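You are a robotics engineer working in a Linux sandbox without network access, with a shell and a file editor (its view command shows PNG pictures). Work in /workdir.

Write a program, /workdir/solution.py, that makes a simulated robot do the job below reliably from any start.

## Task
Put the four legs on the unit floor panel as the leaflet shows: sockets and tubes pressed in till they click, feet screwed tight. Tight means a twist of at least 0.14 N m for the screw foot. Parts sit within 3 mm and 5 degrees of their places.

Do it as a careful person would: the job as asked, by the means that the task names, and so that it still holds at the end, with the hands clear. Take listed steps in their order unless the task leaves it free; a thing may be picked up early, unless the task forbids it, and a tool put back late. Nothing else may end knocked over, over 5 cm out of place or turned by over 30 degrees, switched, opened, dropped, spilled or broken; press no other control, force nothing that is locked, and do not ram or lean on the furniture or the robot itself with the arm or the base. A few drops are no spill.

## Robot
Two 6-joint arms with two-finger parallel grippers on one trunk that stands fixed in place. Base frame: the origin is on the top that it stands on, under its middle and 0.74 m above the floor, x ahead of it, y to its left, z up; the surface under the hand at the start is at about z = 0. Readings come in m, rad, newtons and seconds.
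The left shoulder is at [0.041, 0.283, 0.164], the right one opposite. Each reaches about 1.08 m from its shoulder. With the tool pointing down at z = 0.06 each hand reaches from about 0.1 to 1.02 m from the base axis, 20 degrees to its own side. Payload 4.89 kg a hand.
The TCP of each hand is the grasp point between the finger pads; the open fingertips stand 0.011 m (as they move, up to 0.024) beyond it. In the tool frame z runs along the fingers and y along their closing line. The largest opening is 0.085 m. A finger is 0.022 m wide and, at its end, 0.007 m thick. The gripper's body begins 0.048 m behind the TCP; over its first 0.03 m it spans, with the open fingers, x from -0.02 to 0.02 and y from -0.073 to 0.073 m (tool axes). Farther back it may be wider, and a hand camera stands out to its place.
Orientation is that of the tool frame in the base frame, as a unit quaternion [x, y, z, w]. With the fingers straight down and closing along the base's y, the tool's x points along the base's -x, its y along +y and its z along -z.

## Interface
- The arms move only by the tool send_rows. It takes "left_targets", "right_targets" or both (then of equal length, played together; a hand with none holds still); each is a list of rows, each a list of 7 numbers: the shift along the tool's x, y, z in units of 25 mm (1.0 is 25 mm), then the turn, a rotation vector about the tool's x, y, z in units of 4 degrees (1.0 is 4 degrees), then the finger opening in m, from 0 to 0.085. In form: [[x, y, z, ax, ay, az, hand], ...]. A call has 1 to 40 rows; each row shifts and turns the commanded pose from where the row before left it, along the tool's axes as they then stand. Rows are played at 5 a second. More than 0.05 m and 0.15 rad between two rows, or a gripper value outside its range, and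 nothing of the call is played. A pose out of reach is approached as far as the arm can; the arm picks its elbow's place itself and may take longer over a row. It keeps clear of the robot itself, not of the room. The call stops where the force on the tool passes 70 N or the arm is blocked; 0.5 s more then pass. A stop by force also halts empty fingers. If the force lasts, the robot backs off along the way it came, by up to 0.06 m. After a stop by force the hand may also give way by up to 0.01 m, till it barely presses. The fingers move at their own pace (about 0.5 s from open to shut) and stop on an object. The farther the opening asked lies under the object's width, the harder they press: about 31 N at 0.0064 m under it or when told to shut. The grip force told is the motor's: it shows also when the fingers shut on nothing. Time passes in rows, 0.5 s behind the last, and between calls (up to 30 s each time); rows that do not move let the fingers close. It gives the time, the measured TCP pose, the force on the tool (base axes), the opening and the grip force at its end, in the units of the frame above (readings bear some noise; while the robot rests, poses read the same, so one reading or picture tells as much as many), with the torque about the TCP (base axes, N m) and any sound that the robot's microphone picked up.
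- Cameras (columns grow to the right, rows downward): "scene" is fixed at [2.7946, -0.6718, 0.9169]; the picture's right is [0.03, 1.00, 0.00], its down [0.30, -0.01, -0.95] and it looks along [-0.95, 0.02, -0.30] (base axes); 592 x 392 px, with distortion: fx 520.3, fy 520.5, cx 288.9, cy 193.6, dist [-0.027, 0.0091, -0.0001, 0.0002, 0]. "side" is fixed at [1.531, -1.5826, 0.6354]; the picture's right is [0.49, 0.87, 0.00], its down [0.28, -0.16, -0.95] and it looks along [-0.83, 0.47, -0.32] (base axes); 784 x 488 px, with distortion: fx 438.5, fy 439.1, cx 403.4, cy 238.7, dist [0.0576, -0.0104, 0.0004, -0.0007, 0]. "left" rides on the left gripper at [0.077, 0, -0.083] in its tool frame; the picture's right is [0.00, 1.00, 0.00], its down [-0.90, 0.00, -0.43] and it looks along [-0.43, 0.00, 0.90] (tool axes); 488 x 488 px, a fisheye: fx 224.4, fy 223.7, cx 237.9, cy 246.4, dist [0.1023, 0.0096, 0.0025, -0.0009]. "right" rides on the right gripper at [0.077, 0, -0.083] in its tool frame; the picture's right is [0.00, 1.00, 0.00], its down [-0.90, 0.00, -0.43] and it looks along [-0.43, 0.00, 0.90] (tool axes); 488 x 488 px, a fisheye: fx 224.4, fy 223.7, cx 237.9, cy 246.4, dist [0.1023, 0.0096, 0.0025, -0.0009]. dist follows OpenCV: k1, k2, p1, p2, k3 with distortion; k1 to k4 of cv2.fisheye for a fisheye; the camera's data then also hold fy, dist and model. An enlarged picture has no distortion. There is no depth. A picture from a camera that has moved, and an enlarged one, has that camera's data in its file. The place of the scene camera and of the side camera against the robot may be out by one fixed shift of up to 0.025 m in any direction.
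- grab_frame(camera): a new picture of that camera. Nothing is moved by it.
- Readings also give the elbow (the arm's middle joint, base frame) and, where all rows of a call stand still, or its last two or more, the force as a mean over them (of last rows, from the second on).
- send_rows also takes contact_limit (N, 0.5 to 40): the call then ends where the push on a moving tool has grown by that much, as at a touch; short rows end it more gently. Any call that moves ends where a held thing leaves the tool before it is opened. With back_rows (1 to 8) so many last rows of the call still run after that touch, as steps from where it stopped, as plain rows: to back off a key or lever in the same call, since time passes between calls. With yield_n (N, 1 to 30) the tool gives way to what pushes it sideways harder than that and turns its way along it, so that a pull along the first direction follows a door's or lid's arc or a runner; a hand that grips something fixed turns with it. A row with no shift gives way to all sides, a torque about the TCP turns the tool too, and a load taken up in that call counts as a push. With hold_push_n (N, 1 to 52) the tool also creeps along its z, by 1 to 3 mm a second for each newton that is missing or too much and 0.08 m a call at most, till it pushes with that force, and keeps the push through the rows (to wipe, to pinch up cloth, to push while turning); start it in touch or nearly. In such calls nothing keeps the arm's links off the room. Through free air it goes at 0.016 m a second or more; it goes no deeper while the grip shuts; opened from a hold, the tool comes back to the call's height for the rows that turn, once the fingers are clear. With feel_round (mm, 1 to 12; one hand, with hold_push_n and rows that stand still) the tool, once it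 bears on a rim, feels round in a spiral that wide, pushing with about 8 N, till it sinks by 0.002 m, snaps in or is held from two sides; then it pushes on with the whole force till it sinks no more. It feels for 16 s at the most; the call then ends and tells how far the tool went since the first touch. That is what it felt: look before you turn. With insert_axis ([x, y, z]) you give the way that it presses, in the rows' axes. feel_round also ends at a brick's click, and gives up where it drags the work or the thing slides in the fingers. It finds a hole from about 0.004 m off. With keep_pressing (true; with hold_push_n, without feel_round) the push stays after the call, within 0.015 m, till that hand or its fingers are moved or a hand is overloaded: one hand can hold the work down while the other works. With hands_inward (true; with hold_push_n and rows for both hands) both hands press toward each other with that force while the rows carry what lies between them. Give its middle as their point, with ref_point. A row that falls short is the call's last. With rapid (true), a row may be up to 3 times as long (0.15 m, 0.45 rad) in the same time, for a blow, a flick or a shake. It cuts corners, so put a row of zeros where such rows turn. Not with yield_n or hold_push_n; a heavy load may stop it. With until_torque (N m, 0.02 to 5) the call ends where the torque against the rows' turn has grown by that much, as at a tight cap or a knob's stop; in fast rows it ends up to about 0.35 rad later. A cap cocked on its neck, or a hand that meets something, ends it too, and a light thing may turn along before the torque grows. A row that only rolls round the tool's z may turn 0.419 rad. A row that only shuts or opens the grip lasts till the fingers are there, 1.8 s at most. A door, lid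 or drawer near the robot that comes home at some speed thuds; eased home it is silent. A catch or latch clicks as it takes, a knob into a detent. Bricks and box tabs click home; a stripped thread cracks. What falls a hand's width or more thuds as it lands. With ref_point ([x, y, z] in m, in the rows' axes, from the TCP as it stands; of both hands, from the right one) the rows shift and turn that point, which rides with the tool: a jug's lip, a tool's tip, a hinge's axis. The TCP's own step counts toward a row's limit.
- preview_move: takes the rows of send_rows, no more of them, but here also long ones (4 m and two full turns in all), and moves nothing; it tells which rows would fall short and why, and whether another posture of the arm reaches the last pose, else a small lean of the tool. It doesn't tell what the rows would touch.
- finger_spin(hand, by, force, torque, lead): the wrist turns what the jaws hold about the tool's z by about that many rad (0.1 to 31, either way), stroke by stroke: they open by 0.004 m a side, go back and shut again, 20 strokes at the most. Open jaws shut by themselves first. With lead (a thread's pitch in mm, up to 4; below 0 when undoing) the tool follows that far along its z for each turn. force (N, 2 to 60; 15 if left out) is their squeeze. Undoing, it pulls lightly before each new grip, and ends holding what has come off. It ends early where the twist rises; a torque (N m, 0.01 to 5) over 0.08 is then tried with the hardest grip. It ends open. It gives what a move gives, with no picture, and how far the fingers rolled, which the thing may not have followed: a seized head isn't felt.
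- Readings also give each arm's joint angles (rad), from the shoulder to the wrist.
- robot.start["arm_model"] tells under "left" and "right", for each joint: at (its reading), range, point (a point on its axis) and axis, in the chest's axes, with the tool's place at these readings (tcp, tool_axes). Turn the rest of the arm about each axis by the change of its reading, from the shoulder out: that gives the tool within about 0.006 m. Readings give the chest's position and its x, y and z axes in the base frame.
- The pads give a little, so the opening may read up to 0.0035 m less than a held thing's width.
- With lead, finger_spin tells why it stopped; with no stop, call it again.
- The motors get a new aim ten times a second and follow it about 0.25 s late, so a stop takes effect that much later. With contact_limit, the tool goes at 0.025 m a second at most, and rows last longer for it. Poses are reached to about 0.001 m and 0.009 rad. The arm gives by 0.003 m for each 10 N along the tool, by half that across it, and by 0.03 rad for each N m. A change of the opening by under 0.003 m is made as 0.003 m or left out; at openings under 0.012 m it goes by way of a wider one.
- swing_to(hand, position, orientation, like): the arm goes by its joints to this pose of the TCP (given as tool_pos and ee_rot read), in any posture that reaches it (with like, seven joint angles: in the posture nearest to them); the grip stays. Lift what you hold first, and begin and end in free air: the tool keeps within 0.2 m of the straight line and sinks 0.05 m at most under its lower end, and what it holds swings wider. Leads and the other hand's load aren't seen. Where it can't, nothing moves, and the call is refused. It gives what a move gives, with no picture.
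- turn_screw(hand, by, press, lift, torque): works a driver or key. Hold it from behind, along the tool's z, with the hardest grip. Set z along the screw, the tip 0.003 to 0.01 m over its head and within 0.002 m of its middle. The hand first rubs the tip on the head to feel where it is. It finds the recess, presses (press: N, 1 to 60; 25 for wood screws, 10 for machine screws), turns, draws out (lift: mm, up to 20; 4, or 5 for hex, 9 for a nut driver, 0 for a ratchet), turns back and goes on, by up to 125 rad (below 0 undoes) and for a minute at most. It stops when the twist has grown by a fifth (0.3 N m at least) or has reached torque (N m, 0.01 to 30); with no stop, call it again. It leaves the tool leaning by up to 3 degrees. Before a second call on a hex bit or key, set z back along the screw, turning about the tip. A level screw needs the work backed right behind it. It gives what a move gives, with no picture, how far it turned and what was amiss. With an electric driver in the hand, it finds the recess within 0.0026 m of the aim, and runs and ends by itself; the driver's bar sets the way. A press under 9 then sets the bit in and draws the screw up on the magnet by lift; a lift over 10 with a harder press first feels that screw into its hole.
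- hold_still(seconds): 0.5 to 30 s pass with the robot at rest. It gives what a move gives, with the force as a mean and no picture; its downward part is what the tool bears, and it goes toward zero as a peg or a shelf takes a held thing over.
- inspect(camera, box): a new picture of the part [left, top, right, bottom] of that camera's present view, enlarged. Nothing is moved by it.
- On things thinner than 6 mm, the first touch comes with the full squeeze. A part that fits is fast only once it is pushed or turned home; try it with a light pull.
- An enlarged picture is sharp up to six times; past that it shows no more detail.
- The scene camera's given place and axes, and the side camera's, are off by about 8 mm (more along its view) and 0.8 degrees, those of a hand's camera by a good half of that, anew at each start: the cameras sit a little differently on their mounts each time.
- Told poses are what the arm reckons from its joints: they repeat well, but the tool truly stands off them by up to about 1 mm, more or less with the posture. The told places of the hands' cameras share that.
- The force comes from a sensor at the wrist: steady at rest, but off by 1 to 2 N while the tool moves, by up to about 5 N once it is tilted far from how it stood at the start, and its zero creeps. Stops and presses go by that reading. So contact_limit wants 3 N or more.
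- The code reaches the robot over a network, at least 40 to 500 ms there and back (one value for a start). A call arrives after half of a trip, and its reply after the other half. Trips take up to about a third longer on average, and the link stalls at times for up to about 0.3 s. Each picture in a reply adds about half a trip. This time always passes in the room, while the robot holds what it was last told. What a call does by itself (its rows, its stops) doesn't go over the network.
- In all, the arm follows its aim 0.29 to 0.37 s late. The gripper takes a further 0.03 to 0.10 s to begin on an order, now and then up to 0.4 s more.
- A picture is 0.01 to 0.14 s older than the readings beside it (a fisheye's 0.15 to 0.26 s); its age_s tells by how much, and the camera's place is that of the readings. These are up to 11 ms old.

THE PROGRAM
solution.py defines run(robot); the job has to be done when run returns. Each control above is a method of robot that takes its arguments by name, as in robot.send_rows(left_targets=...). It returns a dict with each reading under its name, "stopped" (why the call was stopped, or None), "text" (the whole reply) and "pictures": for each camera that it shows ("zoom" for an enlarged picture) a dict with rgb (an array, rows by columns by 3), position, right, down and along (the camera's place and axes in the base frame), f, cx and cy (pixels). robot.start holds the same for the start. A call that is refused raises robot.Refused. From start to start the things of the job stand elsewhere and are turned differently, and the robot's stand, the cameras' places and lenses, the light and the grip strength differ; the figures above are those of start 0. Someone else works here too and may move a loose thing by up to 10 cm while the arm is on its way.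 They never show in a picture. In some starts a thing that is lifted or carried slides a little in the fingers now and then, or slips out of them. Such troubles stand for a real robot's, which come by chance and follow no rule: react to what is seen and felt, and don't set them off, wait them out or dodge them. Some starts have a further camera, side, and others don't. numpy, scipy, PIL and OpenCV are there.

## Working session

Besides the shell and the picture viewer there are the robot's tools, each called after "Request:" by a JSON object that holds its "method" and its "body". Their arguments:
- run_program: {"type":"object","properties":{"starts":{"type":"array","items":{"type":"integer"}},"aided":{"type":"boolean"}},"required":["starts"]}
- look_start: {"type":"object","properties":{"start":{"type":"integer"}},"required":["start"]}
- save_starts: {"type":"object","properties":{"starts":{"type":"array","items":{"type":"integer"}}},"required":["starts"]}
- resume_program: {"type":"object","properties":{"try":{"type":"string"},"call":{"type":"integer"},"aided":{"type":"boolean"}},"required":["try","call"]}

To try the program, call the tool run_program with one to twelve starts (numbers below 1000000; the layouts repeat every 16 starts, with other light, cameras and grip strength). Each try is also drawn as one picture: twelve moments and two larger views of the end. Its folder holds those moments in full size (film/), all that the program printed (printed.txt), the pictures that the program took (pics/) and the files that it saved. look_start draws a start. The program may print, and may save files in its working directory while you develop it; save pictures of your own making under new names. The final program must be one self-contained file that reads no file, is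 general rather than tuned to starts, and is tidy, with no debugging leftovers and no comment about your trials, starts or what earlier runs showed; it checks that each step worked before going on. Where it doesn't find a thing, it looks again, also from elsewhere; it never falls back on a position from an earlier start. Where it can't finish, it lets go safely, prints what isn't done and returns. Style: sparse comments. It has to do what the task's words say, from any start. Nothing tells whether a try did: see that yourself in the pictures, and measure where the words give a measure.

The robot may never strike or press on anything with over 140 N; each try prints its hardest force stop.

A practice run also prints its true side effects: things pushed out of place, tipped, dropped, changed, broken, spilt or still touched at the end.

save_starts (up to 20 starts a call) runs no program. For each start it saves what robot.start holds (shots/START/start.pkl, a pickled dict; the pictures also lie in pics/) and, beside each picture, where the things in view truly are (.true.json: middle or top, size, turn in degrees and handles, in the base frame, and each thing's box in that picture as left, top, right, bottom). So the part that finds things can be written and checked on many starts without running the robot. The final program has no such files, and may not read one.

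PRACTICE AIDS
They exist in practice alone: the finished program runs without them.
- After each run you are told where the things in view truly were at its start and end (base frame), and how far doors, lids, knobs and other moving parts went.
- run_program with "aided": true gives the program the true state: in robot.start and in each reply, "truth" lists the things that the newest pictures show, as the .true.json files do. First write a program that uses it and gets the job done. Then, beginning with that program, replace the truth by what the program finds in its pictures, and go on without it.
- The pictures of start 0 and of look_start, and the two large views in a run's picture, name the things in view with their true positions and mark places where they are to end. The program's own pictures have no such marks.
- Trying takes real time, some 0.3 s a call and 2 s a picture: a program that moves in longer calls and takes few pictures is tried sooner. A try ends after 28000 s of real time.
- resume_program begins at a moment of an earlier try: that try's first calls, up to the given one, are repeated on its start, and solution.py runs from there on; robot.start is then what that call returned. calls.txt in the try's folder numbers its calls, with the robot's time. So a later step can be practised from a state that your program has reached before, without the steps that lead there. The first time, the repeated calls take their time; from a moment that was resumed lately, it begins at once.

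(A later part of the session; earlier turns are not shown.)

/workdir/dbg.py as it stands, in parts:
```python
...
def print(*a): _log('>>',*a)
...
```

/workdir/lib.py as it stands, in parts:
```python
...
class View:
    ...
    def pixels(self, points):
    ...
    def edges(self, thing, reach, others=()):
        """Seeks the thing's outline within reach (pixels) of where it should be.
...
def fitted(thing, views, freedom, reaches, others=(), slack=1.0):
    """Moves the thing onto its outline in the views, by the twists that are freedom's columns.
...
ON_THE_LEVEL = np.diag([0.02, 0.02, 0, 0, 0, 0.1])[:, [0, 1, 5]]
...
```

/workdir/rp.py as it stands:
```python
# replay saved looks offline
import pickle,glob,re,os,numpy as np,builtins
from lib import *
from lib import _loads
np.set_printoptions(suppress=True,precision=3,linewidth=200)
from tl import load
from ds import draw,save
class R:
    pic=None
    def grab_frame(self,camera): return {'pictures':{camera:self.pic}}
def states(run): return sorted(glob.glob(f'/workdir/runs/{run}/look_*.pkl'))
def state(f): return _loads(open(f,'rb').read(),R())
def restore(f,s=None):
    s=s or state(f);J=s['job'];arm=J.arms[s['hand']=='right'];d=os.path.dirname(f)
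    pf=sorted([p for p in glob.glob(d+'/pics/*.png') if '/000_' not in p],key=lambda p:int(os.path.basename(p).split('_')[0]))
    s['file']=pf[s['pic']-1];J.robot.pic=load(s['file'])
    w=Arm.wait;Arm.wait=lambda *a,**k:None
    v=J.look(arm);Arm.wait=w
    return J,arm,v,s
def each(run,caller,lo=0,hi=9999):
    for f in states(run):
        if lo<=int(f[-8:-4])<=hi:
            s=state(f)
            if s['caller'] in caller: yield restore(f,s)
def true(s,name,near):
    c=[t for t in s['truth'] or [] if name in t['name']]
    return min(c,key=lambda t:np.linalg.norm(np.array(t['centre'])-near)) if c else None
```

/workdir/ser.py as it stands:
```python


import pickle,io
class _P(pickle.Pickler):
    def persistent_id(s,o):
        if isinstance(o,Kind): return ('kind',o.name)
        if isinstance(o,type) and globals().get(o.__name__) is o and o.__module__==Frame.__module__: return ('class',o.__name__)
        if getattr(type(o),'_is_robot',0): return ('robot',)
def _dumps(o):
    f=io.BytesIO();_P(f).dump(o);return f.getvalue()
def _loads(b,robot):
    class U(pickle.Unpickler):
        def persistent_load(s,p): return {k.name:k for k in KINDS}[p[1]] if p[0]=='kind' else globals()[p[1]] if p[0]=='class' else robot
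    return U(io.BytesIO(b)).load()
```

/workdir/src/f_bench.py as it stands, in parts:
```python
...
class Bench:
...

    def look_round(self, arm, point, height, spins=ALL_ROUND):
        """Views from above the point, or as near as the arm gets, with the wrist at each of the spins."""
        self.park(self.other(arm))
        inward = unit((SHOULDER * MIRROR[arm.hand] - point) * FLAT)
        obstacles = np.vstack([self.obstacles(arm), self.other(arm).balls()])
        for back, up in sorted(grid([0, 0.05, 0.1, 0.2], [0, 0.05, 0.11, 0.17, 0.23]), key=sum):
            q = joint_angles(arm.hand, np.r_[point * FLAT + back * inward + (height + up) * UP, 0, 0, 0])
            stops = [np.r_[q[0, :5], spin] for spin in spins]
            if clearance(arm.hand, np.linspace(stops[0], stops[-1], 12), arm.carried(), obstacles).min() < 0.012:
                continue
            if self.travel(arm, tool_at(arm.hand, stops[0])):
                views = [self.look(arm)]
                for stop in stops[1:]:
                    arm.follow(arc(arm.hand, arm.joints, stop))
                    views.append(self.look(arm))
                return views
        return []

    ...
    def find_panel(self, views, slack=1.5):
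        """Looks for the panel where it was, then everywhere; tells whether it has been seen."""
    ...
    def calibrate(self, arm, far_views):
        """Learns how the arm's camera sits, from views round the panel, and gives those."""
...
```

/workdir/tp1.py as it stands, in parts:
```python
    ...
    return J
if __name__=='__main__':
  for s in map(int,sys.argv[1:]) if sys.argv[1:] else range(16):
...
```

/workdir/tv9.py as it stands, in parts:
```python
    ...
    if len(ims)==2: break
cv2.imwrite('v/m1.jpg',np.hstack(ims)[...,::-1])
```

Request:
{"method": "run_program", "body": {"starts": [0,2,14,6], "aided": true}}

```text
start 0: the program ran to its end; ended at 1502 s after 772 calls; force stops 0; side effects: none; picture: runs/020_start0/film.png
truly, at the start (base frame, m): unit floor panel middle [0.522, -0.13, 0.009], turned 129.0 degrees; leg socket middle [0.732, -0.463, 0.032], turned 126.0 degrees; leg tube middle [0.886, -0.353, 0.059], turned 126.0 degrees; screw foot middle [0.293, -0.011, 0.037], turned 135.0 degrees; leg socket middle [0.673, -0.382, 0.032], turned 126.0 degrees; leg tube middle [0.428, 0.124, 0.059], turned 135.0 degrees; screw foot middle [0.223, 0.06, 0.037], turned 135.0 degrees; leg socket middle [0.806, -0.41, 0.032], turned 126.0 degrees; leg tube middle [0.828, -0.271, 0.059], turned 126.0 degrees; screw foot middle [0.359, 0.054, 0.037], turned 135.0 degrees; leg socket middle [0.748, -0.328, 0.032], turned 126.0 degrees; leg tube middle [0.357, 0.194, 0.059], turned 135.0 degrees; screw foot middle [0.288, 0.125, 0.037], turned 135.0 degrees; unit floor leaflet middle [0.298, -0.334, 0.133], turned 142.0 degrees; unit floor parts board middle [0.329, 0.095, 0.023], turned 135.0 degrees; unit floor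 parts board middle [0.784, -0.364, 0.013], turned 126.0 degrees
truly, at the end (base frame, m): unit floor panel middle [0.522, -0.127, 0.009], turned 130.0 degrees; leg socket middle [0.505, -0.258, 0.027], turned 142.0 degrees; leg tube middle [0.505, -0.258, 0.074], turned 126.0 degrees; screw foot middle [0.505, -0.258, 0.116], turned 157.0 degrees; leg socket middle [0.391, -0.119, 0.027], turned 142.0 degrees; leg tube middle [0.537, 0.002, 0.074], turned 120.0 degrees; screw foot middle [0.391, -0.119, 0.116], turned 112.0 degrees; leg socket middle [0.652, -0.137, 0.027], turned 157.0 degrees; leg tube middle [0.652, -0.137, 0.074], turned 141.0 degrees; screw foot middle [0.652, -0.137, 0.128], turned 136.0 degrees; leg socket middle [0.537, 0.002, 0.027], turned 155.0 degrees; leg tube middle [0.391, -0.119, 0.074], turned 104.0 degrees; screw foot middle [0.537, 0.002, 0.116], turned 146.0 degrees; unit floor parts board middle [0.784, -0.364, 0.013], turned 126.0 degrees; unit floor leaflet middle [0.428, -0.457, 0.133], turned 142.0 degrees; unit floor parts board middle [0.329, 0.095, 0.023], turned 135.0 degrees
truly, parts that move: brown spares box tuck flap turns from 90 (shut) to 0 (open) degrees: -0 at the start, -0 to -0 on the way, -0 at the end; brown spares box left lid wing turns from 90 (shut) to 0 (open) degrees: 0 at the start, 0 to 0 on the way, 0 at the end
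1 cost 0.16
[614 1179s] hold err [-0.3  0.3  0.7] 
[617 1186s]    l cont=5 p=[0.5376 0.0014 0.1614] F=[ 0.8 -0.6  1.2] Tz=0.05 w=0.0532 the force on the tool changed by as  
[619 1189s] screw hole 1
[628 1213s]    l hold=4 unti=0.08 p=[0.5367 0.0013 0.1485] F=[-3.4  0.   2.9] Tz=0.07 w=0.0536  
[636 1238s]    l hold=4 unti=0.08 p=[0.5375 0.002  0.144 ] F=[-0.4 -0.6  6.2] Tz=0.08 w=0.0532  
[644 1259s]    l hold=4 unti=0.08 p=[0.5375 0.0019 0.1396] F=[ 0.8 -0.4  3.6] Tz=0.06 w=0.0532  
[652 1278s]    l hold=4 unti=0.08 p=[0.5368 0.0023 0.1368] F=[ 1.6 -0.2  1.3] Tz=-0.12 w=0.0536 the torque grew by the amount asked; 
[666 1292s] stroke tight Tz=0.24
[670 1301s]    l cont=4 p=[0.5369 0.0018 0.1647] F=[ 0.7 -0.4  1.1] Tz=0.03 w=0.0199 the force on the tool changed by as  
[671 1302s] feel_height 0.1421
[671 1302s] pick foot [ 0.2928 -0.01    0.037 ] left spin 270 lean -0 hole 3 cost 0.27
[682 1323s] hold err [-0.9  2.   0.2] 
[685 1330s]    l cont=5 p=[ 0.504  -0.2565  0.1598] F=[ 1.2 -0.9  0.8] Tz=0.02 w=0.054 the force on the tool changed by as  
[687 1333s] screw hole 3
[696 1364s]    l hold=4 unti=0.08 p=[ 0.5046 -0.258   0.1483] F=[-2.2  1.6  4.8] Tz=0.05 w=0.0532  
[704 1384s]    l hold=4 unti=0.08 p=[ 0.5049 -0.2578  0.1444] F=[ 0.  -3.3  3.2] Tz=0.05 w=0.0532  
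[712 1405s]    l hold=4 unti=0.08 p=[ 0.5052 -0.2576  0.1402] F=[0.3 1.6 3.1] Tz=0.05 w=0.0536  
[720 1424s]    l hold=4 unti=0.08 p=[ 0.505  -0.2581  0.1368] F=[ 1.6 -1.   1.1] Tz=-0.07 w=0.0536 the torque grew by the amount asked; 
[740 1445s] stroke tight Tz=0.26
[744 1453s]    l cont=4 p=[ 0.5046 -0.2584  0.1646] F=[ 0.7 -1.1  1.9] Tz=0.03 w=0.0203 the force on the tool changed by as  
[745 1455s] feel_height 0.1420
[745 1455s] pick foot [0.3579 0.055  0.037 ] left spin 330 lean -0 hole 0 cost 0.25
[756 1475s] hold err [-1.2  1.5  0.3] 
[759 1482s]    l cont=5 p=[ 0.6506 -0.136   0.1599] F=[ 2.1 -0.8  0.1] Tz=0.03 w=0.0532 the force on the tool changed by as  
[761 1485s] screw hole 0
[765 1493s] >> out of the left arm's reach
[766 1495s] >> out of the left arm's reach
[767 1496s] >> out of the left arm's reach
[768 1497s] >> out of the left arm's reach
[769 1498s] >> out of the left arm's reach
[770 1500s] >> out of the left arm's reach
[771 1501s] >> out of the left arm's reach
[772 1502s] >> out of the left arm's reach
[772 1502s] slide 0 [ 0.2978 -0.3338  0.    ]
[772 1502s] >> no free way for the left arm
[772 1502s] >> ['feet not tight: 1', 'leaflets not put back: 1']
[772 1502s] end

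start 2: the program ran to its end; ended at 605 s after 366 calls; force stops 0; side effects: none; picture: runs/020_start2/film.png
truly, at the start (base frame, m): unit floor panel middle [0.502, -0.163, 0.009], turned 147.0 degrees; leg socket middle [0.731, -0.441, 0.032], turned 132.0 degrees; leg tube middle [0.871, -0.313, 0.059], turned 132.0 degrees; screw foot middle [0.293, -0.011, 0.037], turned 135.0 degrees; leg socket middle [0.664, -0.367, 0.032], turned 132.0 degrees; leg tube middle [0.428, 0.124, 0.059], turned 135.0 degrees; screw foot middle [0.223, 0.06, 0.037], turned 135.0 degrees; leg socket middle [0.799, -0.379, 0.032], turned 132.0 degrees; leg tube middle [0.804, -0.239, 0.059], turned 132.0 degrees; screw foot middle [0.359, 0.054, 0.037], turned 135.0 degrees; leg socket middle [0.732, -0.305, 0.032], turned 132.0 degrees; leg tube middle [0.357, 0.194, 0.059], turned 135.0 degrees; screw foot middle [0.288, 0.125, 0.037], turned 135.0 degrees; unit floor leaflet middle [0.332, -0.453, 0.133], turned 133.0 degrees; unit floor parts board middle [0.329, 0.095, 0.023], turned 135.0 degrees; unit floor parts board middle [0.771, -0.337, 0.013], turned 132.0 degrees
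truly, at the end (base frame, m): unit floor panel middle [0.502, -0.163, 0.009], turned 147.0 degrees; leg socket middle [0.731, -0.441, 0.032], turned 132.0 degrees; leg tube middle [0.871, -0.313, 0.059], turned 132.0 degrees; screw foot middle [0.293, -0.011, 0.037], turned 135.0 degrees; leg socket middle [0.664, -0.367, 0.032], turned 132.0 degrees; leg tube middle [0.428, 0.124, 0.059], turned 135.0 degrees; screw foot middle [0.223, 0.06, 0.037], turned 135.0 degrees; leg socket middle [0.799, -0.379, 0.032], turned 132.0 degrees; leg tube middle [0.804, -0.239, 0.059], turned 132.0 degrees; screw foot middle [0.359, 0.054, 0.037], turned 135.0 degrees; leg socket middle [0.732, -0.305, 0.032], turned 132.0 degrees; leg tube middle [0.357, 0.194, 0.059], turned 135.0 degrees; screw foot middle [0.288, 0.125, 0.037], turned 135.0 degrees
[30 47s] find_stands [(array([ 0.324 , -0.4573]), 133.0)]
[52 88s] >> the right camera gets no good view of the panel
[82 138s] find_stands [(array([ 0.3283, -0.4624]), 132.9)]
[104 173s] >> the right camera gets no good view of the panel
[134 223s] find_stands [(array([ 0.3282, -0.4621]), 132.9)]
[156 258s] >> the right camera gets no good view of the panel
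[186 308s] find_stands [(array([ 0.3285, -0.4624]), 132.9)]
[208 343s] >> the right camera gets no good view of the panel
[238 394s] find_stands [(array([ 0.3284, -0.4625]), 132.9)]
[260 428s] >> the right camera gets no good view of the panel
[290 479s] find_stands [(array([ 0.3283, -0.4624]), 132.8)]
[312 514s] >> the right camera gets no good view of the panel
[342 564s] find_stands [(array([ 0.3284, -0.4623]), 132.9)]
[364 598s] >> the right camera gets no good view of the panel
[366 605s] >> ['legs without their socket: 4', 'legs without their tube: 4', 'legs without their foot: 4', 'feet not tight: 4']
[366 605s] end

start 14: the program ran to its end; ended at 861 s after 520 calls; force stops 0; side effects: none; picture: runs/020_start14/film.png
truly, at the start (base frame, m): unit floor panel middle [0.55, -0.099, 0.009], turned 126.0 degrees; leg socket middle [0.731, -0.444, 0.032], turned 134.0 degrees; leg tube middle [0.869, -0.313, 0.059], turned 134.0 degrees; screw foot middle [0.294, -0.003, 0.037], turned 138.0 degrees; leg socket middle [0.662, -0.371, 0.032], turned 134.0 degrees; leg tube middle [0.422, 0.137, 0.059], turned 138.0 degrees; screw foot middle [0.221, 0.064, 0.037], turned 138.0 degrees; leg socket middle [0.798, -0.38, 0.032], turned 134.0 degrees; leg tube middle [0.799, -0.24, 0.059], turned 134.0 degrees; screw foot middle [0.356, 0.065, 0.037], turned 138.0 degrees; leg socket middle [0.729, -0.308, 0.032], turned 134.0 degrees; leg tube middle [0.348, 0.205, 0.059], turned 138.0 degrees; screw foot middle [0.282, 0.132, 0.037], turned 138.0 degrees; unit floor leaflet middle [0.286, -0.357, 0.133], turned 121.0 degrees; unit floor parts board middle [0.769, -0.339, 0.013], turned 134.0 degrees; unit floor parts board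 middle [0.325, 0.104, 0.023], turned 138.0 degrees
truly, at the end (base frame, m): unit floor panel middle [0.55, -0.099, 0.009], turned 126.0 degrees; leg socket middle [0.731, -0.444, 0.032], turned 134.0 degrees; leg tube middle [0.869, -0.313, 0.059], turned 134.0 degrees; screw foot middle [0.294, -0.003, 0.037], turned 138.0 degrees; leg socket middle [0.662, -0.371, 0.032], turned 134.0 degrees; leg tube middle [0.422, 0.137, 0.059], turned 138.0 degrees; screw foot middle [0.221, 0.064, 0.037], turned 138.0 degrees; leg socket middle [0.798, -0.38, 0.032], turned 134.0 degrees; leg tube middle [0.799, -0.24, 0.059], turned 134.0 degrees; screw foot middle [0.356, 0.065, 0.037], turned 138.0 degrees; leg socket middle [0.729, -0.308, 0.032], turned 134.0 degrees; leg tube middle [0.348, 0.205, 0.059], turned 138.0 degrees; screw foot middle [0.282, 0.132, 0.037], turned 138.0 degrees
[30 43s] find_stands [(array([ 0.2829, -0.3588]), 120.5)]
[52 81s] calibrate right [ 0.8  3.1 -2.8 -0.2 -5.8 -6.9] views 7
[74 118s] >> the left camera gets no good view of the panel
[104 165s] find_stands [(array([ 0.2866, -0.3585]), 120.5)]
[126 203s] calibrate right [ 1.7  3.6 -2.7  0.5 -8.2 -6.5] views 7
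[148 241s] >> the left camera gets no good view of the panel
[178 288s] find_stands [(array([ 0.2868, -0.3581]), 120.5)]
[200 326s] calibrate right [ 1.5  3.1 -2.7 -0.3 -7.9 -6.6] views 7
[222 364s] >> the left camera gets no good view of the panel
[252 411s] find_stands [(array([ 0.2807, -0.3471]), 120.9)]
[274 449s] calibrate right [ 1.6  3.3 -2.8  0.1 -8.1 -6.3] views 7
[296 486s] >> the left camera gets no good view of the panel
[326 533s] find_stands [(array([ 0.2866, -0.3582]), 120.5)]
[348 571s] calibrate right [ 1.6  3.4 -2.7  0.3 -8.1 -6.4] views 7
[370 608s] >> the left camera gets no good view of the panel
[400 655s] find_stands [(array([ 0.2868, -0.3581]), 120.5)]
[422 693s] calibrate right [ 1.6  3.3 -2.8 -0.3 -8.  -6.2] views 7
[444 731s] >> the left camera gets no good view of the panel
[474 778s] find_stands [(array([ 0.2867, -0.3581]), 120.5)]
[496 816s] calibrate right [ 1.7  3.3 -2.7 -0.1 -8.3 -6.5] views 7
[518 854s] >> the left camera gets no good view of the panel
[520 861s] >> ['legs without their socket: 4', 'legs without their tube: 4', 'legs without their foot: 4', 'feet not tight: 4']
[520 861s] end

start 6: the program ran to its end; ended at 898 s after 520 calls; force stops 0; side effects: none; picture: runs/020_start6/film.png
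truly, at the start (base frame, m): unit floor panel middle [0.518, -0.094, 0.009], turned 136.0 degrees; leg socket middle [0.738, -0.381, 0.032], turned 132.0 degrees; leg tube middle [0.879, -0.253, 0.059], turned 132.0 degrees; screw foot middle [0.316, 0.05, 0.037], turned 139.0 degrees; leg socket middle [0.671, -0.307, 0.032], turned 132.0 degrees; leg tube middle [0.442, 0.193, 0.059], turned 139.0 degrees; screw foot middle [0.241, 0.116, 0.037], turned 139.0 degrees; leg socket middle [0.806, -0.319, 0.032], turned 132.0 degrees; leg tube middle [0.812, -0.179, 0.059], turned 132.0 degrees; screw foot middle [0.377, 0.119, 0.037], turned 139.0 degrees; leg socket middle [0.739, -0.245, 0.032], turned 132.0 degrees; leg tube middle [0.366, 0.259, 0.059], turned 139.0 degrees; screw foot middle [0.302, 0.185, 0.037], turned 139.0 degrees; unit floor leaflet middle [0.295, -0.324, 0.133], turned 124.0 degrees; unit floor parts board middle [0.779, -0.277, 0.013], turned 132.0 degrees; unit floor parts board middle [0.345, 0.158, 0.023], turned 139.0 degrees
truly, at the end (base frame, m): unit floor panel middle [0.518, -0.094, 0.009], turned 136.0 degrees; leg socket middle [0.738, -0.381, 0.032], turned 132.0 degrees; leg tube middle [0.879, -0.253, 0.059], turned 132.0 degrees; screw foot middle [0.316, 0.05, 0.037], turned 139.0 degrees; leg socket middle [0.671, -0.307, 0.032], turned 132.0 degrees; leg tube middle [0.442, 0.193, 0.059], turned 139.0 degrees; screw foot middle [0.241, 0.116, 0.037], turned 139.0 degrees; leg socket middle [0.806, -0.319, 0.032], turned 132.0 degrees; leg tube middle [0.812, -0.179, 0.059], turned 132.0 degrees; screw foot middle [0.377, 0.119, 0.037], turned 139.0 degrees; leg socket middle [0.739, -0.245, 0.032], turned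 132.0 degrees; leg tube middle [0.366, 0.259, 0.059], turned 139.0 degrees; screw foot middle [0.302, 0.185, 0.037], turned 139.0 degrees
[30 46s] find_stands [(array([ 0.2961, -0.3227]), 124.0)]
[52 85s] calibrate right [-0.4 -3.3 -0.3 -6.3 -1.2  2.8] views 7
[74 124s] >> the left camera gets no good view of the panel
[104 172s] find_stands [(array([ 0.2982, -0.3249]), 123.9)]
[126 212s] calibrate right [-0.5 -3.2 -0.3 -5.9 -0.8  2.1] views 7
[148 251s] >> the left camera gets no good view of the panel
[178 301s] find_stands [(array([ 0.2982, -0.325 ]), 123.9)]
[200 341s] calibrate right [-0.5 -3.1 -0.4 -6.  -0.9  2.5] views 7
[222 380s] >> the left camera gets no good view of the panel
[252 429s] find_stands [(array([ 0.2979, -0.3249]), 123.9)]
[274 469s] calibrate right [-0.3 -3.3 -0.4 -6.2 -1.3  2.6] views 7
[296 508s] >> the left camera gets no good view of the panel
[326 557s] find_stands [(array([ 0.2982, -0.3251]), 123.9)]
[348 597s] calibrate right [-0.2 -3.2 -0.3 -6.1 -1.8  2.5] views 7
[370 635s] >> the left camera gets no good view of the panel
[400 685s] find_stands [(array([ 0.2982, -0.3249]), 123.9)]
[422 725s] calibrate right [-0.2 -3.5 -0.3 -6.7 -1.7  2.1] views 7
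[444 763s] >> the left camera gets no good view of the panel
[474 812s] find_stands [(array([ 0.2982, -0.325 ]), 123.8)]
[496 852s] calibrate right [-0.3 -3.4 -0.3 -6.5 -1.4  2.4] views 7
[518 891s] >> the left camera gets no good view of the panel
[520 898s] >> ['legs without their socket: 4', 'legs without their tube: 4', 'legs without their foot: 4', 'feet not tight: 4']
[520 898s] end
```

```bash
cd /workdir; cat > tv10.py <<'E'
from rp import *
import cv2,sys
def strip(V,things,others=(),reach=3):
    ims=[]
    for v in V:
        im=np.clip(v.rgb,0,255).astype(np.uint8).copy()
        for t in things:
            pts,n,off=v.edges(t,reach,others)
            for q,o in zip(v.pixels(pts),off): cv2.circle(im,tuple(q.round().astype(int)),1,(255,0,0) if not abs(o)<2 else (0,255,0),-1)
        ims.append(im[:400])
    return np.hstack(ims)
if __name__=='__main__':
  rows=[]
  for run,lo,hi in (('020_start2',31,52),('020_start14',53,74),('020_start6',53,74)):
    S=list(each(run,['look_round'],lo,hi));J,arm=S[0][:2];V=[s[2] for s in S]
    for v in V: v.mount=arm.mount
    arm.mount[:]=0
    print(run,len(V),J.find_panel(V[-3:],slack=6),[round(v.told.origin[2],2) for v in V])
    J.panel=calibrate(V,J.panel,J.stands);print(arm.mount*1000,J.panel.origin)
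    sh=[fitted(J.panel,[v],ON_THE_LEVEL/50,[3],J.stands,slack=2)[1] for v in V];print(np.array(sh))
    rows.append(strip([V[i] for i in np.argsort(np.nan_to_num(sh))[:3]],[J.panel],J.stands))
  cv2.imwrite('v/m1.jpg',np.vstack(rows)[...,::-1])
E
python3 tv10.py
```

```text
020_start2 7 False [np.float64(0.27), np.float64(0.27), np.float64(0.27), np.float64(0.27), np.float64(0.4), np.float64(0.4), np.float64(0.4)]
[-6.205  2.692  2.031 -4.074 -0.076 -1.312] [ 0.501 -0.165  0.   ]
[0.995 0.994 0.994 1.    1.    1.    1.   ]
020_start14 7 False [np.float64(0.27), np.float64(0.27), np.float64(0.27), np.float64(0.27), np.float64(0.4), np.float64(0.4), np.float64(0.4)]
[  1.588   6.955  -6.455 -12.898  -6.831  -1.746] [ 0.55  -0.101  0.   ]
[1.   1.   1.   1.   0.99 1.   1.  ]
020_start6 7 False [np.float64(0.27), np.float64(0.27), np.float64(0.27), np.float64(0.27), np.float64(0.4), np.float64(0.4), np.float64(0.4)]
[  6.135  -2.638 -10.21    4.288  -1.885   1.422] [ 0.518 -0.096  0.   ]
[1. 1. 1. 1. 1. 1. 1.]
```

View /workdir/v/m1.jpg

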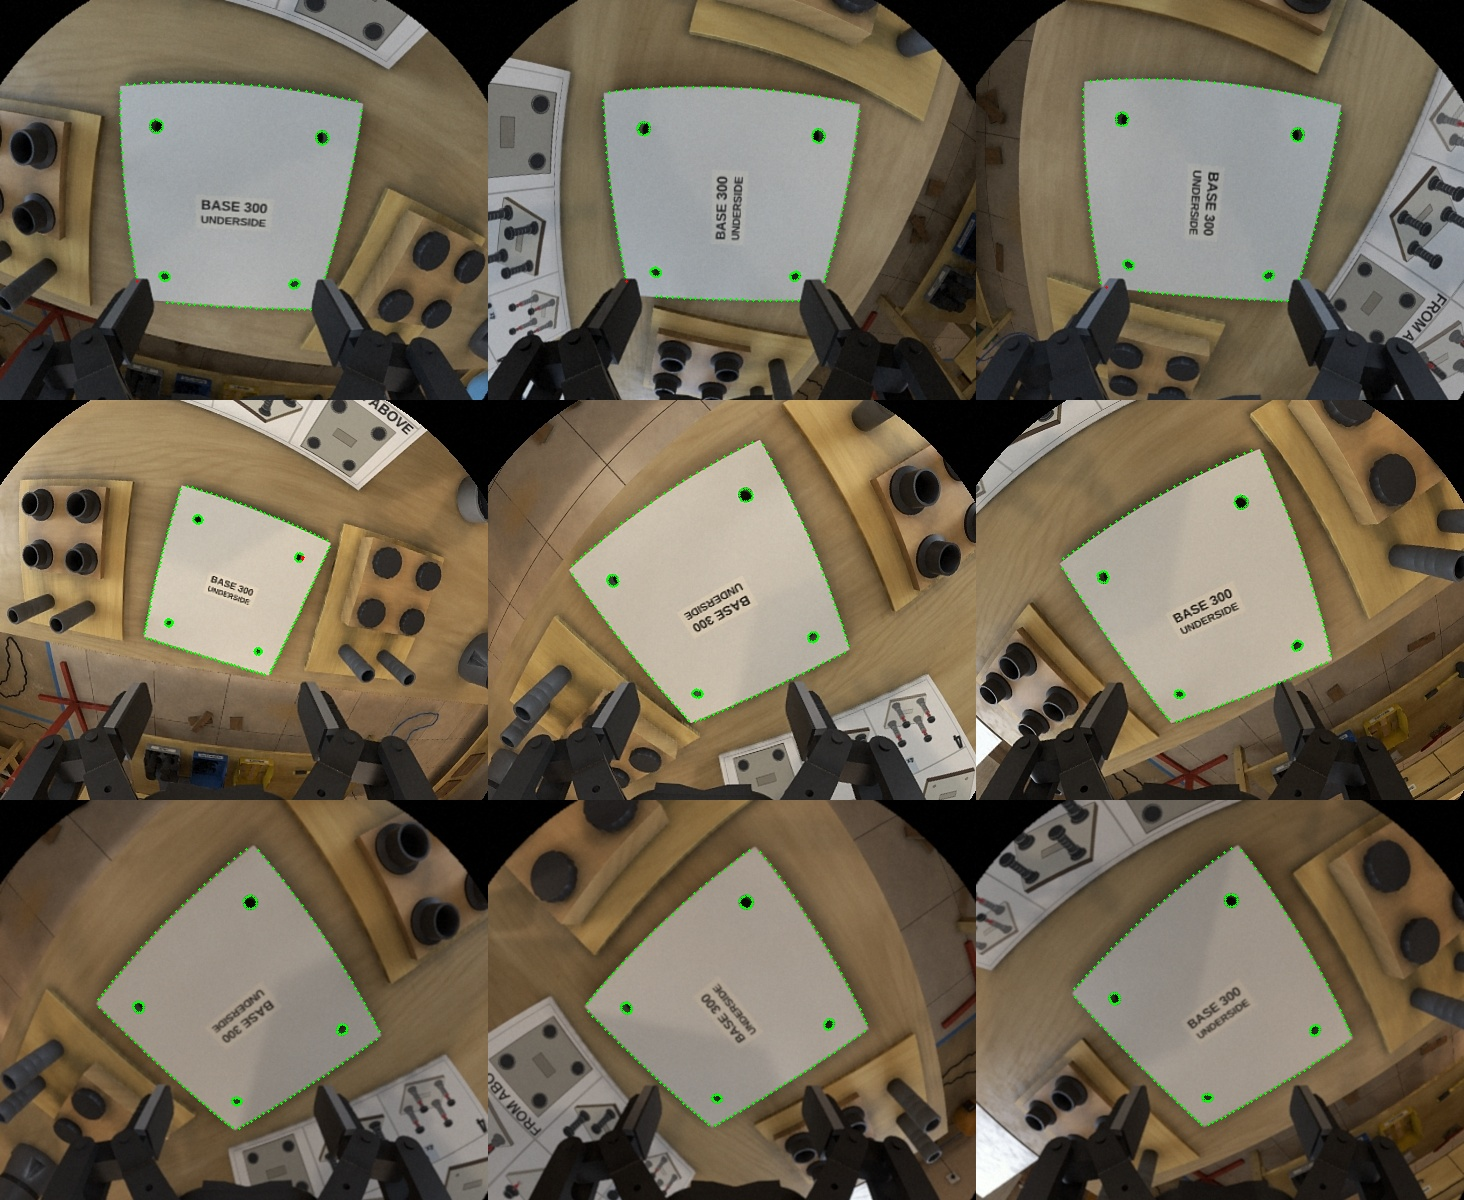

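```bash
cd /workdir; ls; wc -l src/*; cat mk.sh; cat src/a_geometry.py src/b_things.py
```

```text
dbg.py
ds.py
e1.py
e2.py
e3.py
e4.py
e5.py
e6.py
e7.py
e8.py
ed.py
h1.py
kin.py
lay.pkl
lay.py
lib.py
mk.sh
mont.py
mounts.pkl
pics
rp.py
runs
ser.py
shots
solution.py
src
start0
t1.py
t2.py
t3.py
t4.py
t5.py
t6.py
t7.py
tl.py
tp1.py
tp2.py
tp3.py
tp4.py
tp5.py
tv1.py
tv10.py
tv2.py
tv3.py
tv4.py
tv5.py
tv6.py
tv7.py
tv8.py
tv9.py
v
xlib.py
  176 src/a_geometry.py
  171 src/b_things.py
  174 src/c_vision.py
  134 src/d_arm.py
   59 src/e_route.py
  200 src/f_bench.py
  165 src/g_plan.py
  302 src/h_job.py
 1381 total
#!/bin/bash
# mk.sh : final | mk.sh dbg [state.pkl|-] [hook.py]
cd /workdir && cat src/*.py ser.py > lib.py && cat src/*.py > solution.py
if [ -n "$1" ]; then cat ser.py dbg.py >> solution.py
  if [ -n "$2" ] && [ "$2" != - ]; then echo "_STATE='$(base64 -w0 $2)'" >> solution.py; fi
  if [ -n "$3" ]; then cat $3 >> solution.py; fi
fi
python3 -c "import solution" && cat src/*.py | wc -l
"""Fits the four legs (socket, tube, screw foot) to the unit floor panel.

A tool pose is [x, y, z, yaw, pitch, roll]; with all angles zero the fingers point down and
the hand's camera is on the robot's side of them.
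"""
import itertools
from dataclasses import dataclass, replace
from functools import partial

import cv2
import numpy as np
from scipy import ndimage
from scipy.spatial.distance import cdist
from scipy.spatial.transform import Rotation

UP = np.array([0.0, 0.0, 1.0])
FLAT = np.array([1.0, 1.0, 0.0])


def unit(v):
    return v / (np.linalg.norm(v, axis=-1, keepdims=True) + 1e-12)


def dot(a, b):
    return np.sum(a * b, axis=-1)


def heading(angle):
    return np.stack([np.cos(angle), np.sin(angle), np.zeros_like(angle)], -1)


def turned(vectors, angle):
    return Rotation.from_rotvec(angle * UP).apply(vectors)


def wrapped(angle):
    return (angle + np.pi) % (2 * np.pi) - np.pi


def tool_axes(pose):
    return Rotation.from_euler("ZYX", np.asarray(pose)[..., 3:] * [1, -1, 1]).as_matrix() * [-1, 1, -1]


def shifted(pose, by):
    return pose + np.r_[by, 0, 0, 0]


def balls(points, radius):
    return np.c_[np.reshape(points, (-1, 3)), np.full(np.size(points) // 3, radius)]


def swollen(body, by):
    return body + [0, 0, 0, by]


@dataclass(eq=False)
class Frame:
    origin: np.ndarray
    axes: np.ndarray

    @property
    def pose(self):
        return np.r_[self.origin, Rotation.from_matrix(self.axes * [-1, 1, -1]).as_euler("ZYX") * [1, -1, 1]]

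    @property
    def yaw(self):
        return np.arctan2(self.axes[1, 0], self.axes[0, 0])

    def placed(self, points):
        return self.origin + points @ self.axes.T

    def local(self, points):
        return (points - self.origin) @ self.axes

    def carrying(self, other):
        """A thing given in this frame, as it stands outside."""
        return replace(other, origin=self.placed(other.origin), axes=self.axes @ other.axes)

    def seeing(self, other):
        return replace(other, origin=self.local(other.origin), axes=self.axes.T @ other.axes)

    def nudged(self, shift, turn=(0, 0, 0)):
        return replace(self, origin=self.origin + shift, axes=Rotation.from_rotvec(turn).as_matrix() @ self.axes)


# ---------------------------------------------------------------- the arms' shape

MIRROR = {"right": np.array([1.0, 1.0, 1.0]), "left": np.array([1.0, -1.0, 1.0])}
SHOULDER = np.array([0.06, -0.42, 0.164])
UPPER_ARM, FOREARM, WRIST_ASIDE, WRIST_AHEAD, HAND = 0.425, 0.392, 0.134, 0.1, 0.242
JOINTS_FROM = np.array([-2.8, -1.5, 0.2, -1.0, 0.3, -2.95])
JOINTS_TO = np.array([2.8, 1.7, 2.7, 4.6, 2.8, 2.95])
MAST = balls(np.linspace([0.01, 0, 0.0], [-0.16, 0, 0.77], 40), 0.03)
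PEDESTAL = {hand: balls(np.linspace(SHOULDER * FLAT, SHOULDER, 6) * m, 0.068) for hand, m in MIRROR.items()}
ROOT_BALLS = 21   # so many of an arm's balls make its shoulder and upper arm
WIDE_OPEN = 0.085


def joint_angles(hand, poses):
    """Elbow-up joint angles of tool poses; NaN where the arm doesn't reach."""
    poses = np.atleast_2d(poses)
    axes = tool_axes(poses)
    x, z = axes[:, :, 0] * MIRROR[hand], axes[:, :, 2] * MIRROR[hand]
    wrist = poses[:, :3] * MIRROR[hand] - HAND * z - SHOULDER
    radius = np.hypot(wrist[:, 0], wrist[:, 1])
    with np.errstate(invalid="ignore", divide="ignore"):
        pan = wrapped(np.arctan2(wrist[:, 1], wrist[:, 0]) - np.arcsin(WRIST_ASIDE / radius))
        ahead, aside = heading(pan), heading(pan + np.pi / 2)
        link = unit(np.cross(z, aside))
        out, high = dot(wrist - WRIST_AHEAD * link, ahead), dot(wrist - WRIST_AHEAD * link, UP)
        elbow = np.arccos((out**2 + high**2 - UPPER_ARM**2 - FOREARM**2) / (2 * UPPER_ARM * FOREARM))
        lift = np.arctan2(out, high) - np.arctan2(FOREARM * np.sin(elbow), UPPER_ARM + FOREARM * np.cos(elbow))
        bend = lift + elbow - np.arctan2(-link[:, 2], dot(link, ahead))
        spin = np.arctan2(-dot(x, np.cross(z, link)), -dot(x, link))
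        q = np.stack([pan, lift, elbow, bend, np.arccos(dot(z, aside)), spin], 1)
    q[~np.all((q > JOINTS_FROM) & (q < JOINTS_TO), 1) | (radius < WRIST_ASIDE + 0.015)] = np.nan
    return q


def skeleton(hand, q):
    """The links (two ends and a radius each), the TCP and the tool's axes at joint angles."""
    q = np.atleast_2d(q)
    aside = heading(q[:, 0] + np.pi / 2)

    def way(angle):
        return np.sin(angle)[:, None] * heading(q[:, 0]) + np.cos(angle)[:, None] * UP

    shoulder = SHOULDER + 0 * aside
    elbow = shoulder + UPPER_ARM * way(q[:, 1])
    end = elbow + FOREARM * way(q[:, 1] + q[:, 2])
    link = way(q[:, 1] + q[:, 2] - q[:, 3] + np.pi / 2)
    wrist = end + WRIST_ASIDE * aside + WRIST_AHEAD * link
    z = np.cross(aside, link) * np.sin(q[:, 4:5]) + aside * np.cos(q[:, 4:5])
    x = -link * np.cos(q[:, 5:]) - np.cross(z, link) * np.sin(q[:, 5:])
    links = [(shoulder + 0.04 * aside, shoulder + 0.16 * aside, 0.06, 5),
             (shoulder + 0.138 * aside, elbow + 0.138 * aside, 0.052, 16),
             (elbow + 0.01 * aside, elbow + 0.147 * aside, 0.058, 5),
             (elbow, end, 0.04, 14),
             (end - 0.013 * aside, end + WRIST_ASIDE * aside, 0.042, 6),
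             (wrist - 0.11 * link, wrist, 0.042, 5),
             (wrist - 0.02 * z, wrist + 0.135 * z, 0.043, 7)]
    m = MIRROR[hand]
    return ([(a * m, b * m, r, n) for a, b, r, n in links], (wrist + HAND * z) * m,
            np.stack([x * m, np.cross(z * m, x * m), z * m], -1))


def tool_at(hand, q):
    _, tcp, axes = skeleton(hand, q)
    return Frame(tcp[0], axes[0])


def fingertip(opening):
    return 0.023 - 0.002 * (opening / 0.04) ** 2.3


def gripper_balls(opening):
    """Fingers, linkage and camera in the tool's frame."""
    pad, tip = opening / 2 + 0.005, fingertip(opening) - 0.006
    side = np.vstack([balls([[x, pad, z] for x in (-0.006, 0.006) for z in np.linspace(tip, tip - 0.03, 5)], 0.006),
                      balls([[x, pad + 0.008, tip - 0.042] for x in (-0.007, 0.007)], 0.012),
                      balls([[0, 0.7 * pad + 0.022, -0.055], [0, 0.4 * pad + 0.035, -0.08], [0, 0.02, -0.068]], 0.02)])
    return np.vstack([side, side * [1, -1, 1, 1], [[0.08, 0, -0.098, 0.026], [0.05, 0, -0.12, 0.025]]])


def arm_balls(hand, q, carried):
    """The arm and what rides on its tool as balls: one array of [x, y, z, radius] for each q."""
    links, tcp, axes = skeleton(hand, q)
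    centres = [np.linspace(a, b, n, axis=1) for a, b, _, n in links]
    centres.append(tcp[:, None] + np.einsum("nij,kj->nki", axes, carried[:, :3]))
    radii = np.concatenate([np.full(n, r) for _, _, r, n in links] + [carried[:, 3]])
    return np.dstack([np.concatenate(centres, 1), np.tile(radii, (len(tcp), 1))])


def gaps(bodies, obstacles):
    """The narrowest gap between each body and the obstacles."""
    return np.array([(cdist(b[:, :3], obstacles[:, :3]) - obstacles[:, 3] - b[:, 3:]).min() for b in bodies])


# ---------------------------------------------------------------- the things on the bench
# In its own frame, each gives its outline (points, tangents, ways to the brighter side) and
# samples (points inside it, points around it); balls() is its bulk where it stands.

RED, BLUE = 0, 2


@dataclass(frozen=True)
class Kind:
    """A part's shape and heights; lengths along it count from the end that goes in."""
    name: str
    profile: tuple   # cylinders: radius, from, to
    width: float     # between the fingers
    held_from: float  # how far down it the fingers go
    sunk: float      # how much of it the parts board hides
    stored: float    # height of its lower end on the parts board
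    mouth: float     # height of the rim that it enters
    home: float      # height of its lower end when fitted


SOCKET = Kind("socket", ((0.006, 0, 0.012), (0.029, 0.012, 0.015), (0.021, 0.015, 0.042)),
              width=0.042, held_from=0.021, sunk=0.012, stored=0.011, mouth=0.018, home=0.006)
TUBE = Kind("tube", ((0.016, 0, 0.1),),
            width=0.032, held_from=0.052, sunk=0, stored=0.009, mouth=0.048, home=0.024)
FOOT = Kind("foot", ((0.011, 0, 0.034), (0.0255, 0.034, 0.048)),
            width=0.054, held_from=0.036, sunk=0.034, stored=0.013, mouth=0.124, home=0.092)
KINDS = (SOCKET, TUBE, FOOT)


def ring(count):
    return heading(np.arange(count) * 2 * np.pi / count)


def grid(*axes):
    return np.array(list(itertools.product(*axes)))


def border(corners, spacing):
    points, tangents = [], []
    for a, b in zip(corners, np.roll(corners, -1, 0)):
        points.append(np.linspace(a, b, int(np.linalg.norm(b - a) / spacing))[1:-1])
        tangents.append(np.tile(unit(b - a), (len(points[-1]), 1)))
    return np.vstack(points), np.vstack(tangents), corners.mean(0) - np.vstack(points)


class Panel(Frame):
    channel = BLUE
    half, top, bore = np.array([0.132, 0.141, 0]), 0.018 * UP, 0.007
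    square = np.array([[1, 1, 0], [-1, 1, 0], [-1, -1, 0], [1, -1, 0]])
    holes = square * [0.09, 0.095, 0] + top
    edge = border(square * half + top, 0.008)[0]

    def outline(self, eye):
        out = np.tile(ring(16), (4, 1))
        rims = np.repeat(self.holes, 16, 0) + self.bore * out, np.cross(UP, out), out
        return map(np.vstack, zip(border(self.square * self.half + self.top, 0.008), rims))

    def samples(self):
        spread = np.linspace(-0.92, 0.92, 9)
        around = border(self.square * (self.half + 0.014) + self.top, 0.02)[0]
        return grid(spread, spread, [0]) * self.half + self.top, np.vstack([around] + 3 * [self.holes])


class Stand(Frame):
    """The leaflet, or a sign like it: a leaning sheet with two ribs behind it."""
    channel = BLUE
    corners = np.array([[-0.211, -0.096, 0.004], [0.211, -0.096, 0.004], [0.211, 0.056, 0.265], [-0.211, 0.056, 0.265]])
    sides = corners[[1, 3]] - corners[0]
    normal = unit(np.cross(*sides))

    def sheet(self, along, up):
        return self.corners[0] + grid(along, up) @ self.sides

    def covers(self, eye, points):
        """Which of the points the sheet hides from the eye; all in its own frame."""
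        eye, points = ((p - self.corners[0]) @ np.linalg.inv([*self.sides, self.normal]) for p in (eye, points))
        share = eye[2] / (eye[2] - points[..., 2] + 1e-12)
        crossing = eye[:2] + share[..., None] * (points - eye)[..., :2]
        return (share > 0) & (share < 1) & np.all(np.abs(crossing - 0.5) < 0.55, -1)

    def outline(self, eye):
        return border(self.corners, 0.012)

    def samples(self):
        around = [self.sheet([-0.06, 1.06], np.linspace(0.15, 1, 6)), self.sheet(np.linspace(0, 1, 9), [1.08])]
        return self.sheet(np.linspace(0.03, 0.97, 9), np.linspace(0.15, 0.95, 6)), np.vstack(around)

    def balls(self):
        ribs = [np.linspace([x, 0.096, 0], [x, 0.056, 0.26], 12) for x in (-0.14, 0.14)]
        return balls(self.placed(np.vstack([self.sheet(np.linspace(0, 1, 22), np.linspace(0, 1, 14)), *ribs])), 0.004)


@dataclass(eq=False)
class Part(Frame):
    kind: Kind
    sunk: float = 0.0
    fallen: bool = False
    channel = RED

    @property
    def profile(self):
        return [cylinder for cylinder in self.kind.profile if cylinder[2] > self.sunk]

    @property
    def length(self):
        return self.kind.profile[-1][2]

    @property
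    def middle(self):
        return self.placed(self.length / 2 * UP)

    @property
    def bottom(self):
        up = self.axes[2]
        return self.origin[2] + min(z * up[2] - radius * np.hypot(*up[:2]) for radius, *ends in self.profile for z in ends)

    def covers(self, eye, points):
        """Which lines from the eye through the points meet the part; all in its own frame."""
        rays = points - eye
        nearest = -dot(eye * FLAT, rays) / (dot(rays * FLAT, rays) + 1e-12)
        met = np.zeros(nearest.shape, bool)
        for radius, low, high in self.profile:
            ends = np.sort([(z - eye[2]) / (rays[..., 2] + 1e-12) for z in (low, high)], 0)
            met |= np.linalg.norm((eye + np.clip(nearest, *ends)[..., None] * rays) * FLAT, axis=-1) < radius
        return met

    def outline(self, eye):
        pieces = []
        for radius, low, high in self.profile:
            out = ring(int(2000 * radius))
            pieces += [(radius * out + z * UP, np.cross(UP, out), radius * out + (z - (low + high) / 2) * UP)
                       for z in (low, high)]
            heights = np.arange(low + 0.002, high, 0.003)[:, None] * UP
            if np.hypot(*eye[:2]) > radius:
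                aside = np.arctan2(eye[1], eye[0]) + np.arccos(radius / np.hypot(*eye[:2])) * np.array([-1, 1])
                pieces += [(radius * side + heights, UP + 0 * heights, side + 0 * heights) for side in heading(aside)]
        points, tangents, out = map(np.vstack, zip(*pieces))
        across = unit(np.cross(points - eye, tangents))
        free = ~self.covers(eye, points + 0.0003 * across * np.sign(dot(across, out))[:, None])
        return points[free], tangents[free], out[free]

    def samples(self):
        hoops = [(radius, z) for radius, low, high in self.profile
                 for z in np.linspace(low, high, int((high - low) / 0.025) + 3)[1:-1]]
        widest = max(hoops)[0]
        around = [((radius + widest) / 2 + 0.009, z) for radius, z in hoops]
        around += [(hoops[0][0] / 2, self.sunk - 0.012), (hoops[-1][0] / 2, self.length + 0.012)]
        return (np.vstack([(radius - 0.004) * ring(8) + z * UP for radius, z in hoops]),
                np.vstack([radius * ring(8) + z * UP for radius, z in around]))

    def balls(self):
        hoops = [(radius - 0.006) * ring(int(400 * radius)) + z * UP for radius, low, high in self.profile
                 for z in np.linspace(max(low + 0.006, high - 0.1), high - 0.006, int((high - low) / 0.02) + 1)]
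        return balls(self.placed(np.vstack(hoops)), 0.006)


def level(cls, yaw):
    return cls(np.zeros(3), Rotation.from_rotvec(yaw * UP).as_matrix())


def upright(kind, point, height):
    return Part(point * FLAT + height * UP, np.eye(3), kind, kind.sunk)


def resting(kind, tilts, floors):
    """Ways in which a fallen part may stand or lie, round the origin."""
    parts = [Part(np.zeros(3), Rotation.from_rotvec(np.radians(tilt) * way).as_matrix(), kind, fallen=True)
             for tilt in tilts for way in ring(12 if tilt % 180 else 1)]
    return [part.nudged((floor - part.bottom) * UP - part.middle * FLAT) for part in parts for floor in floors]
```

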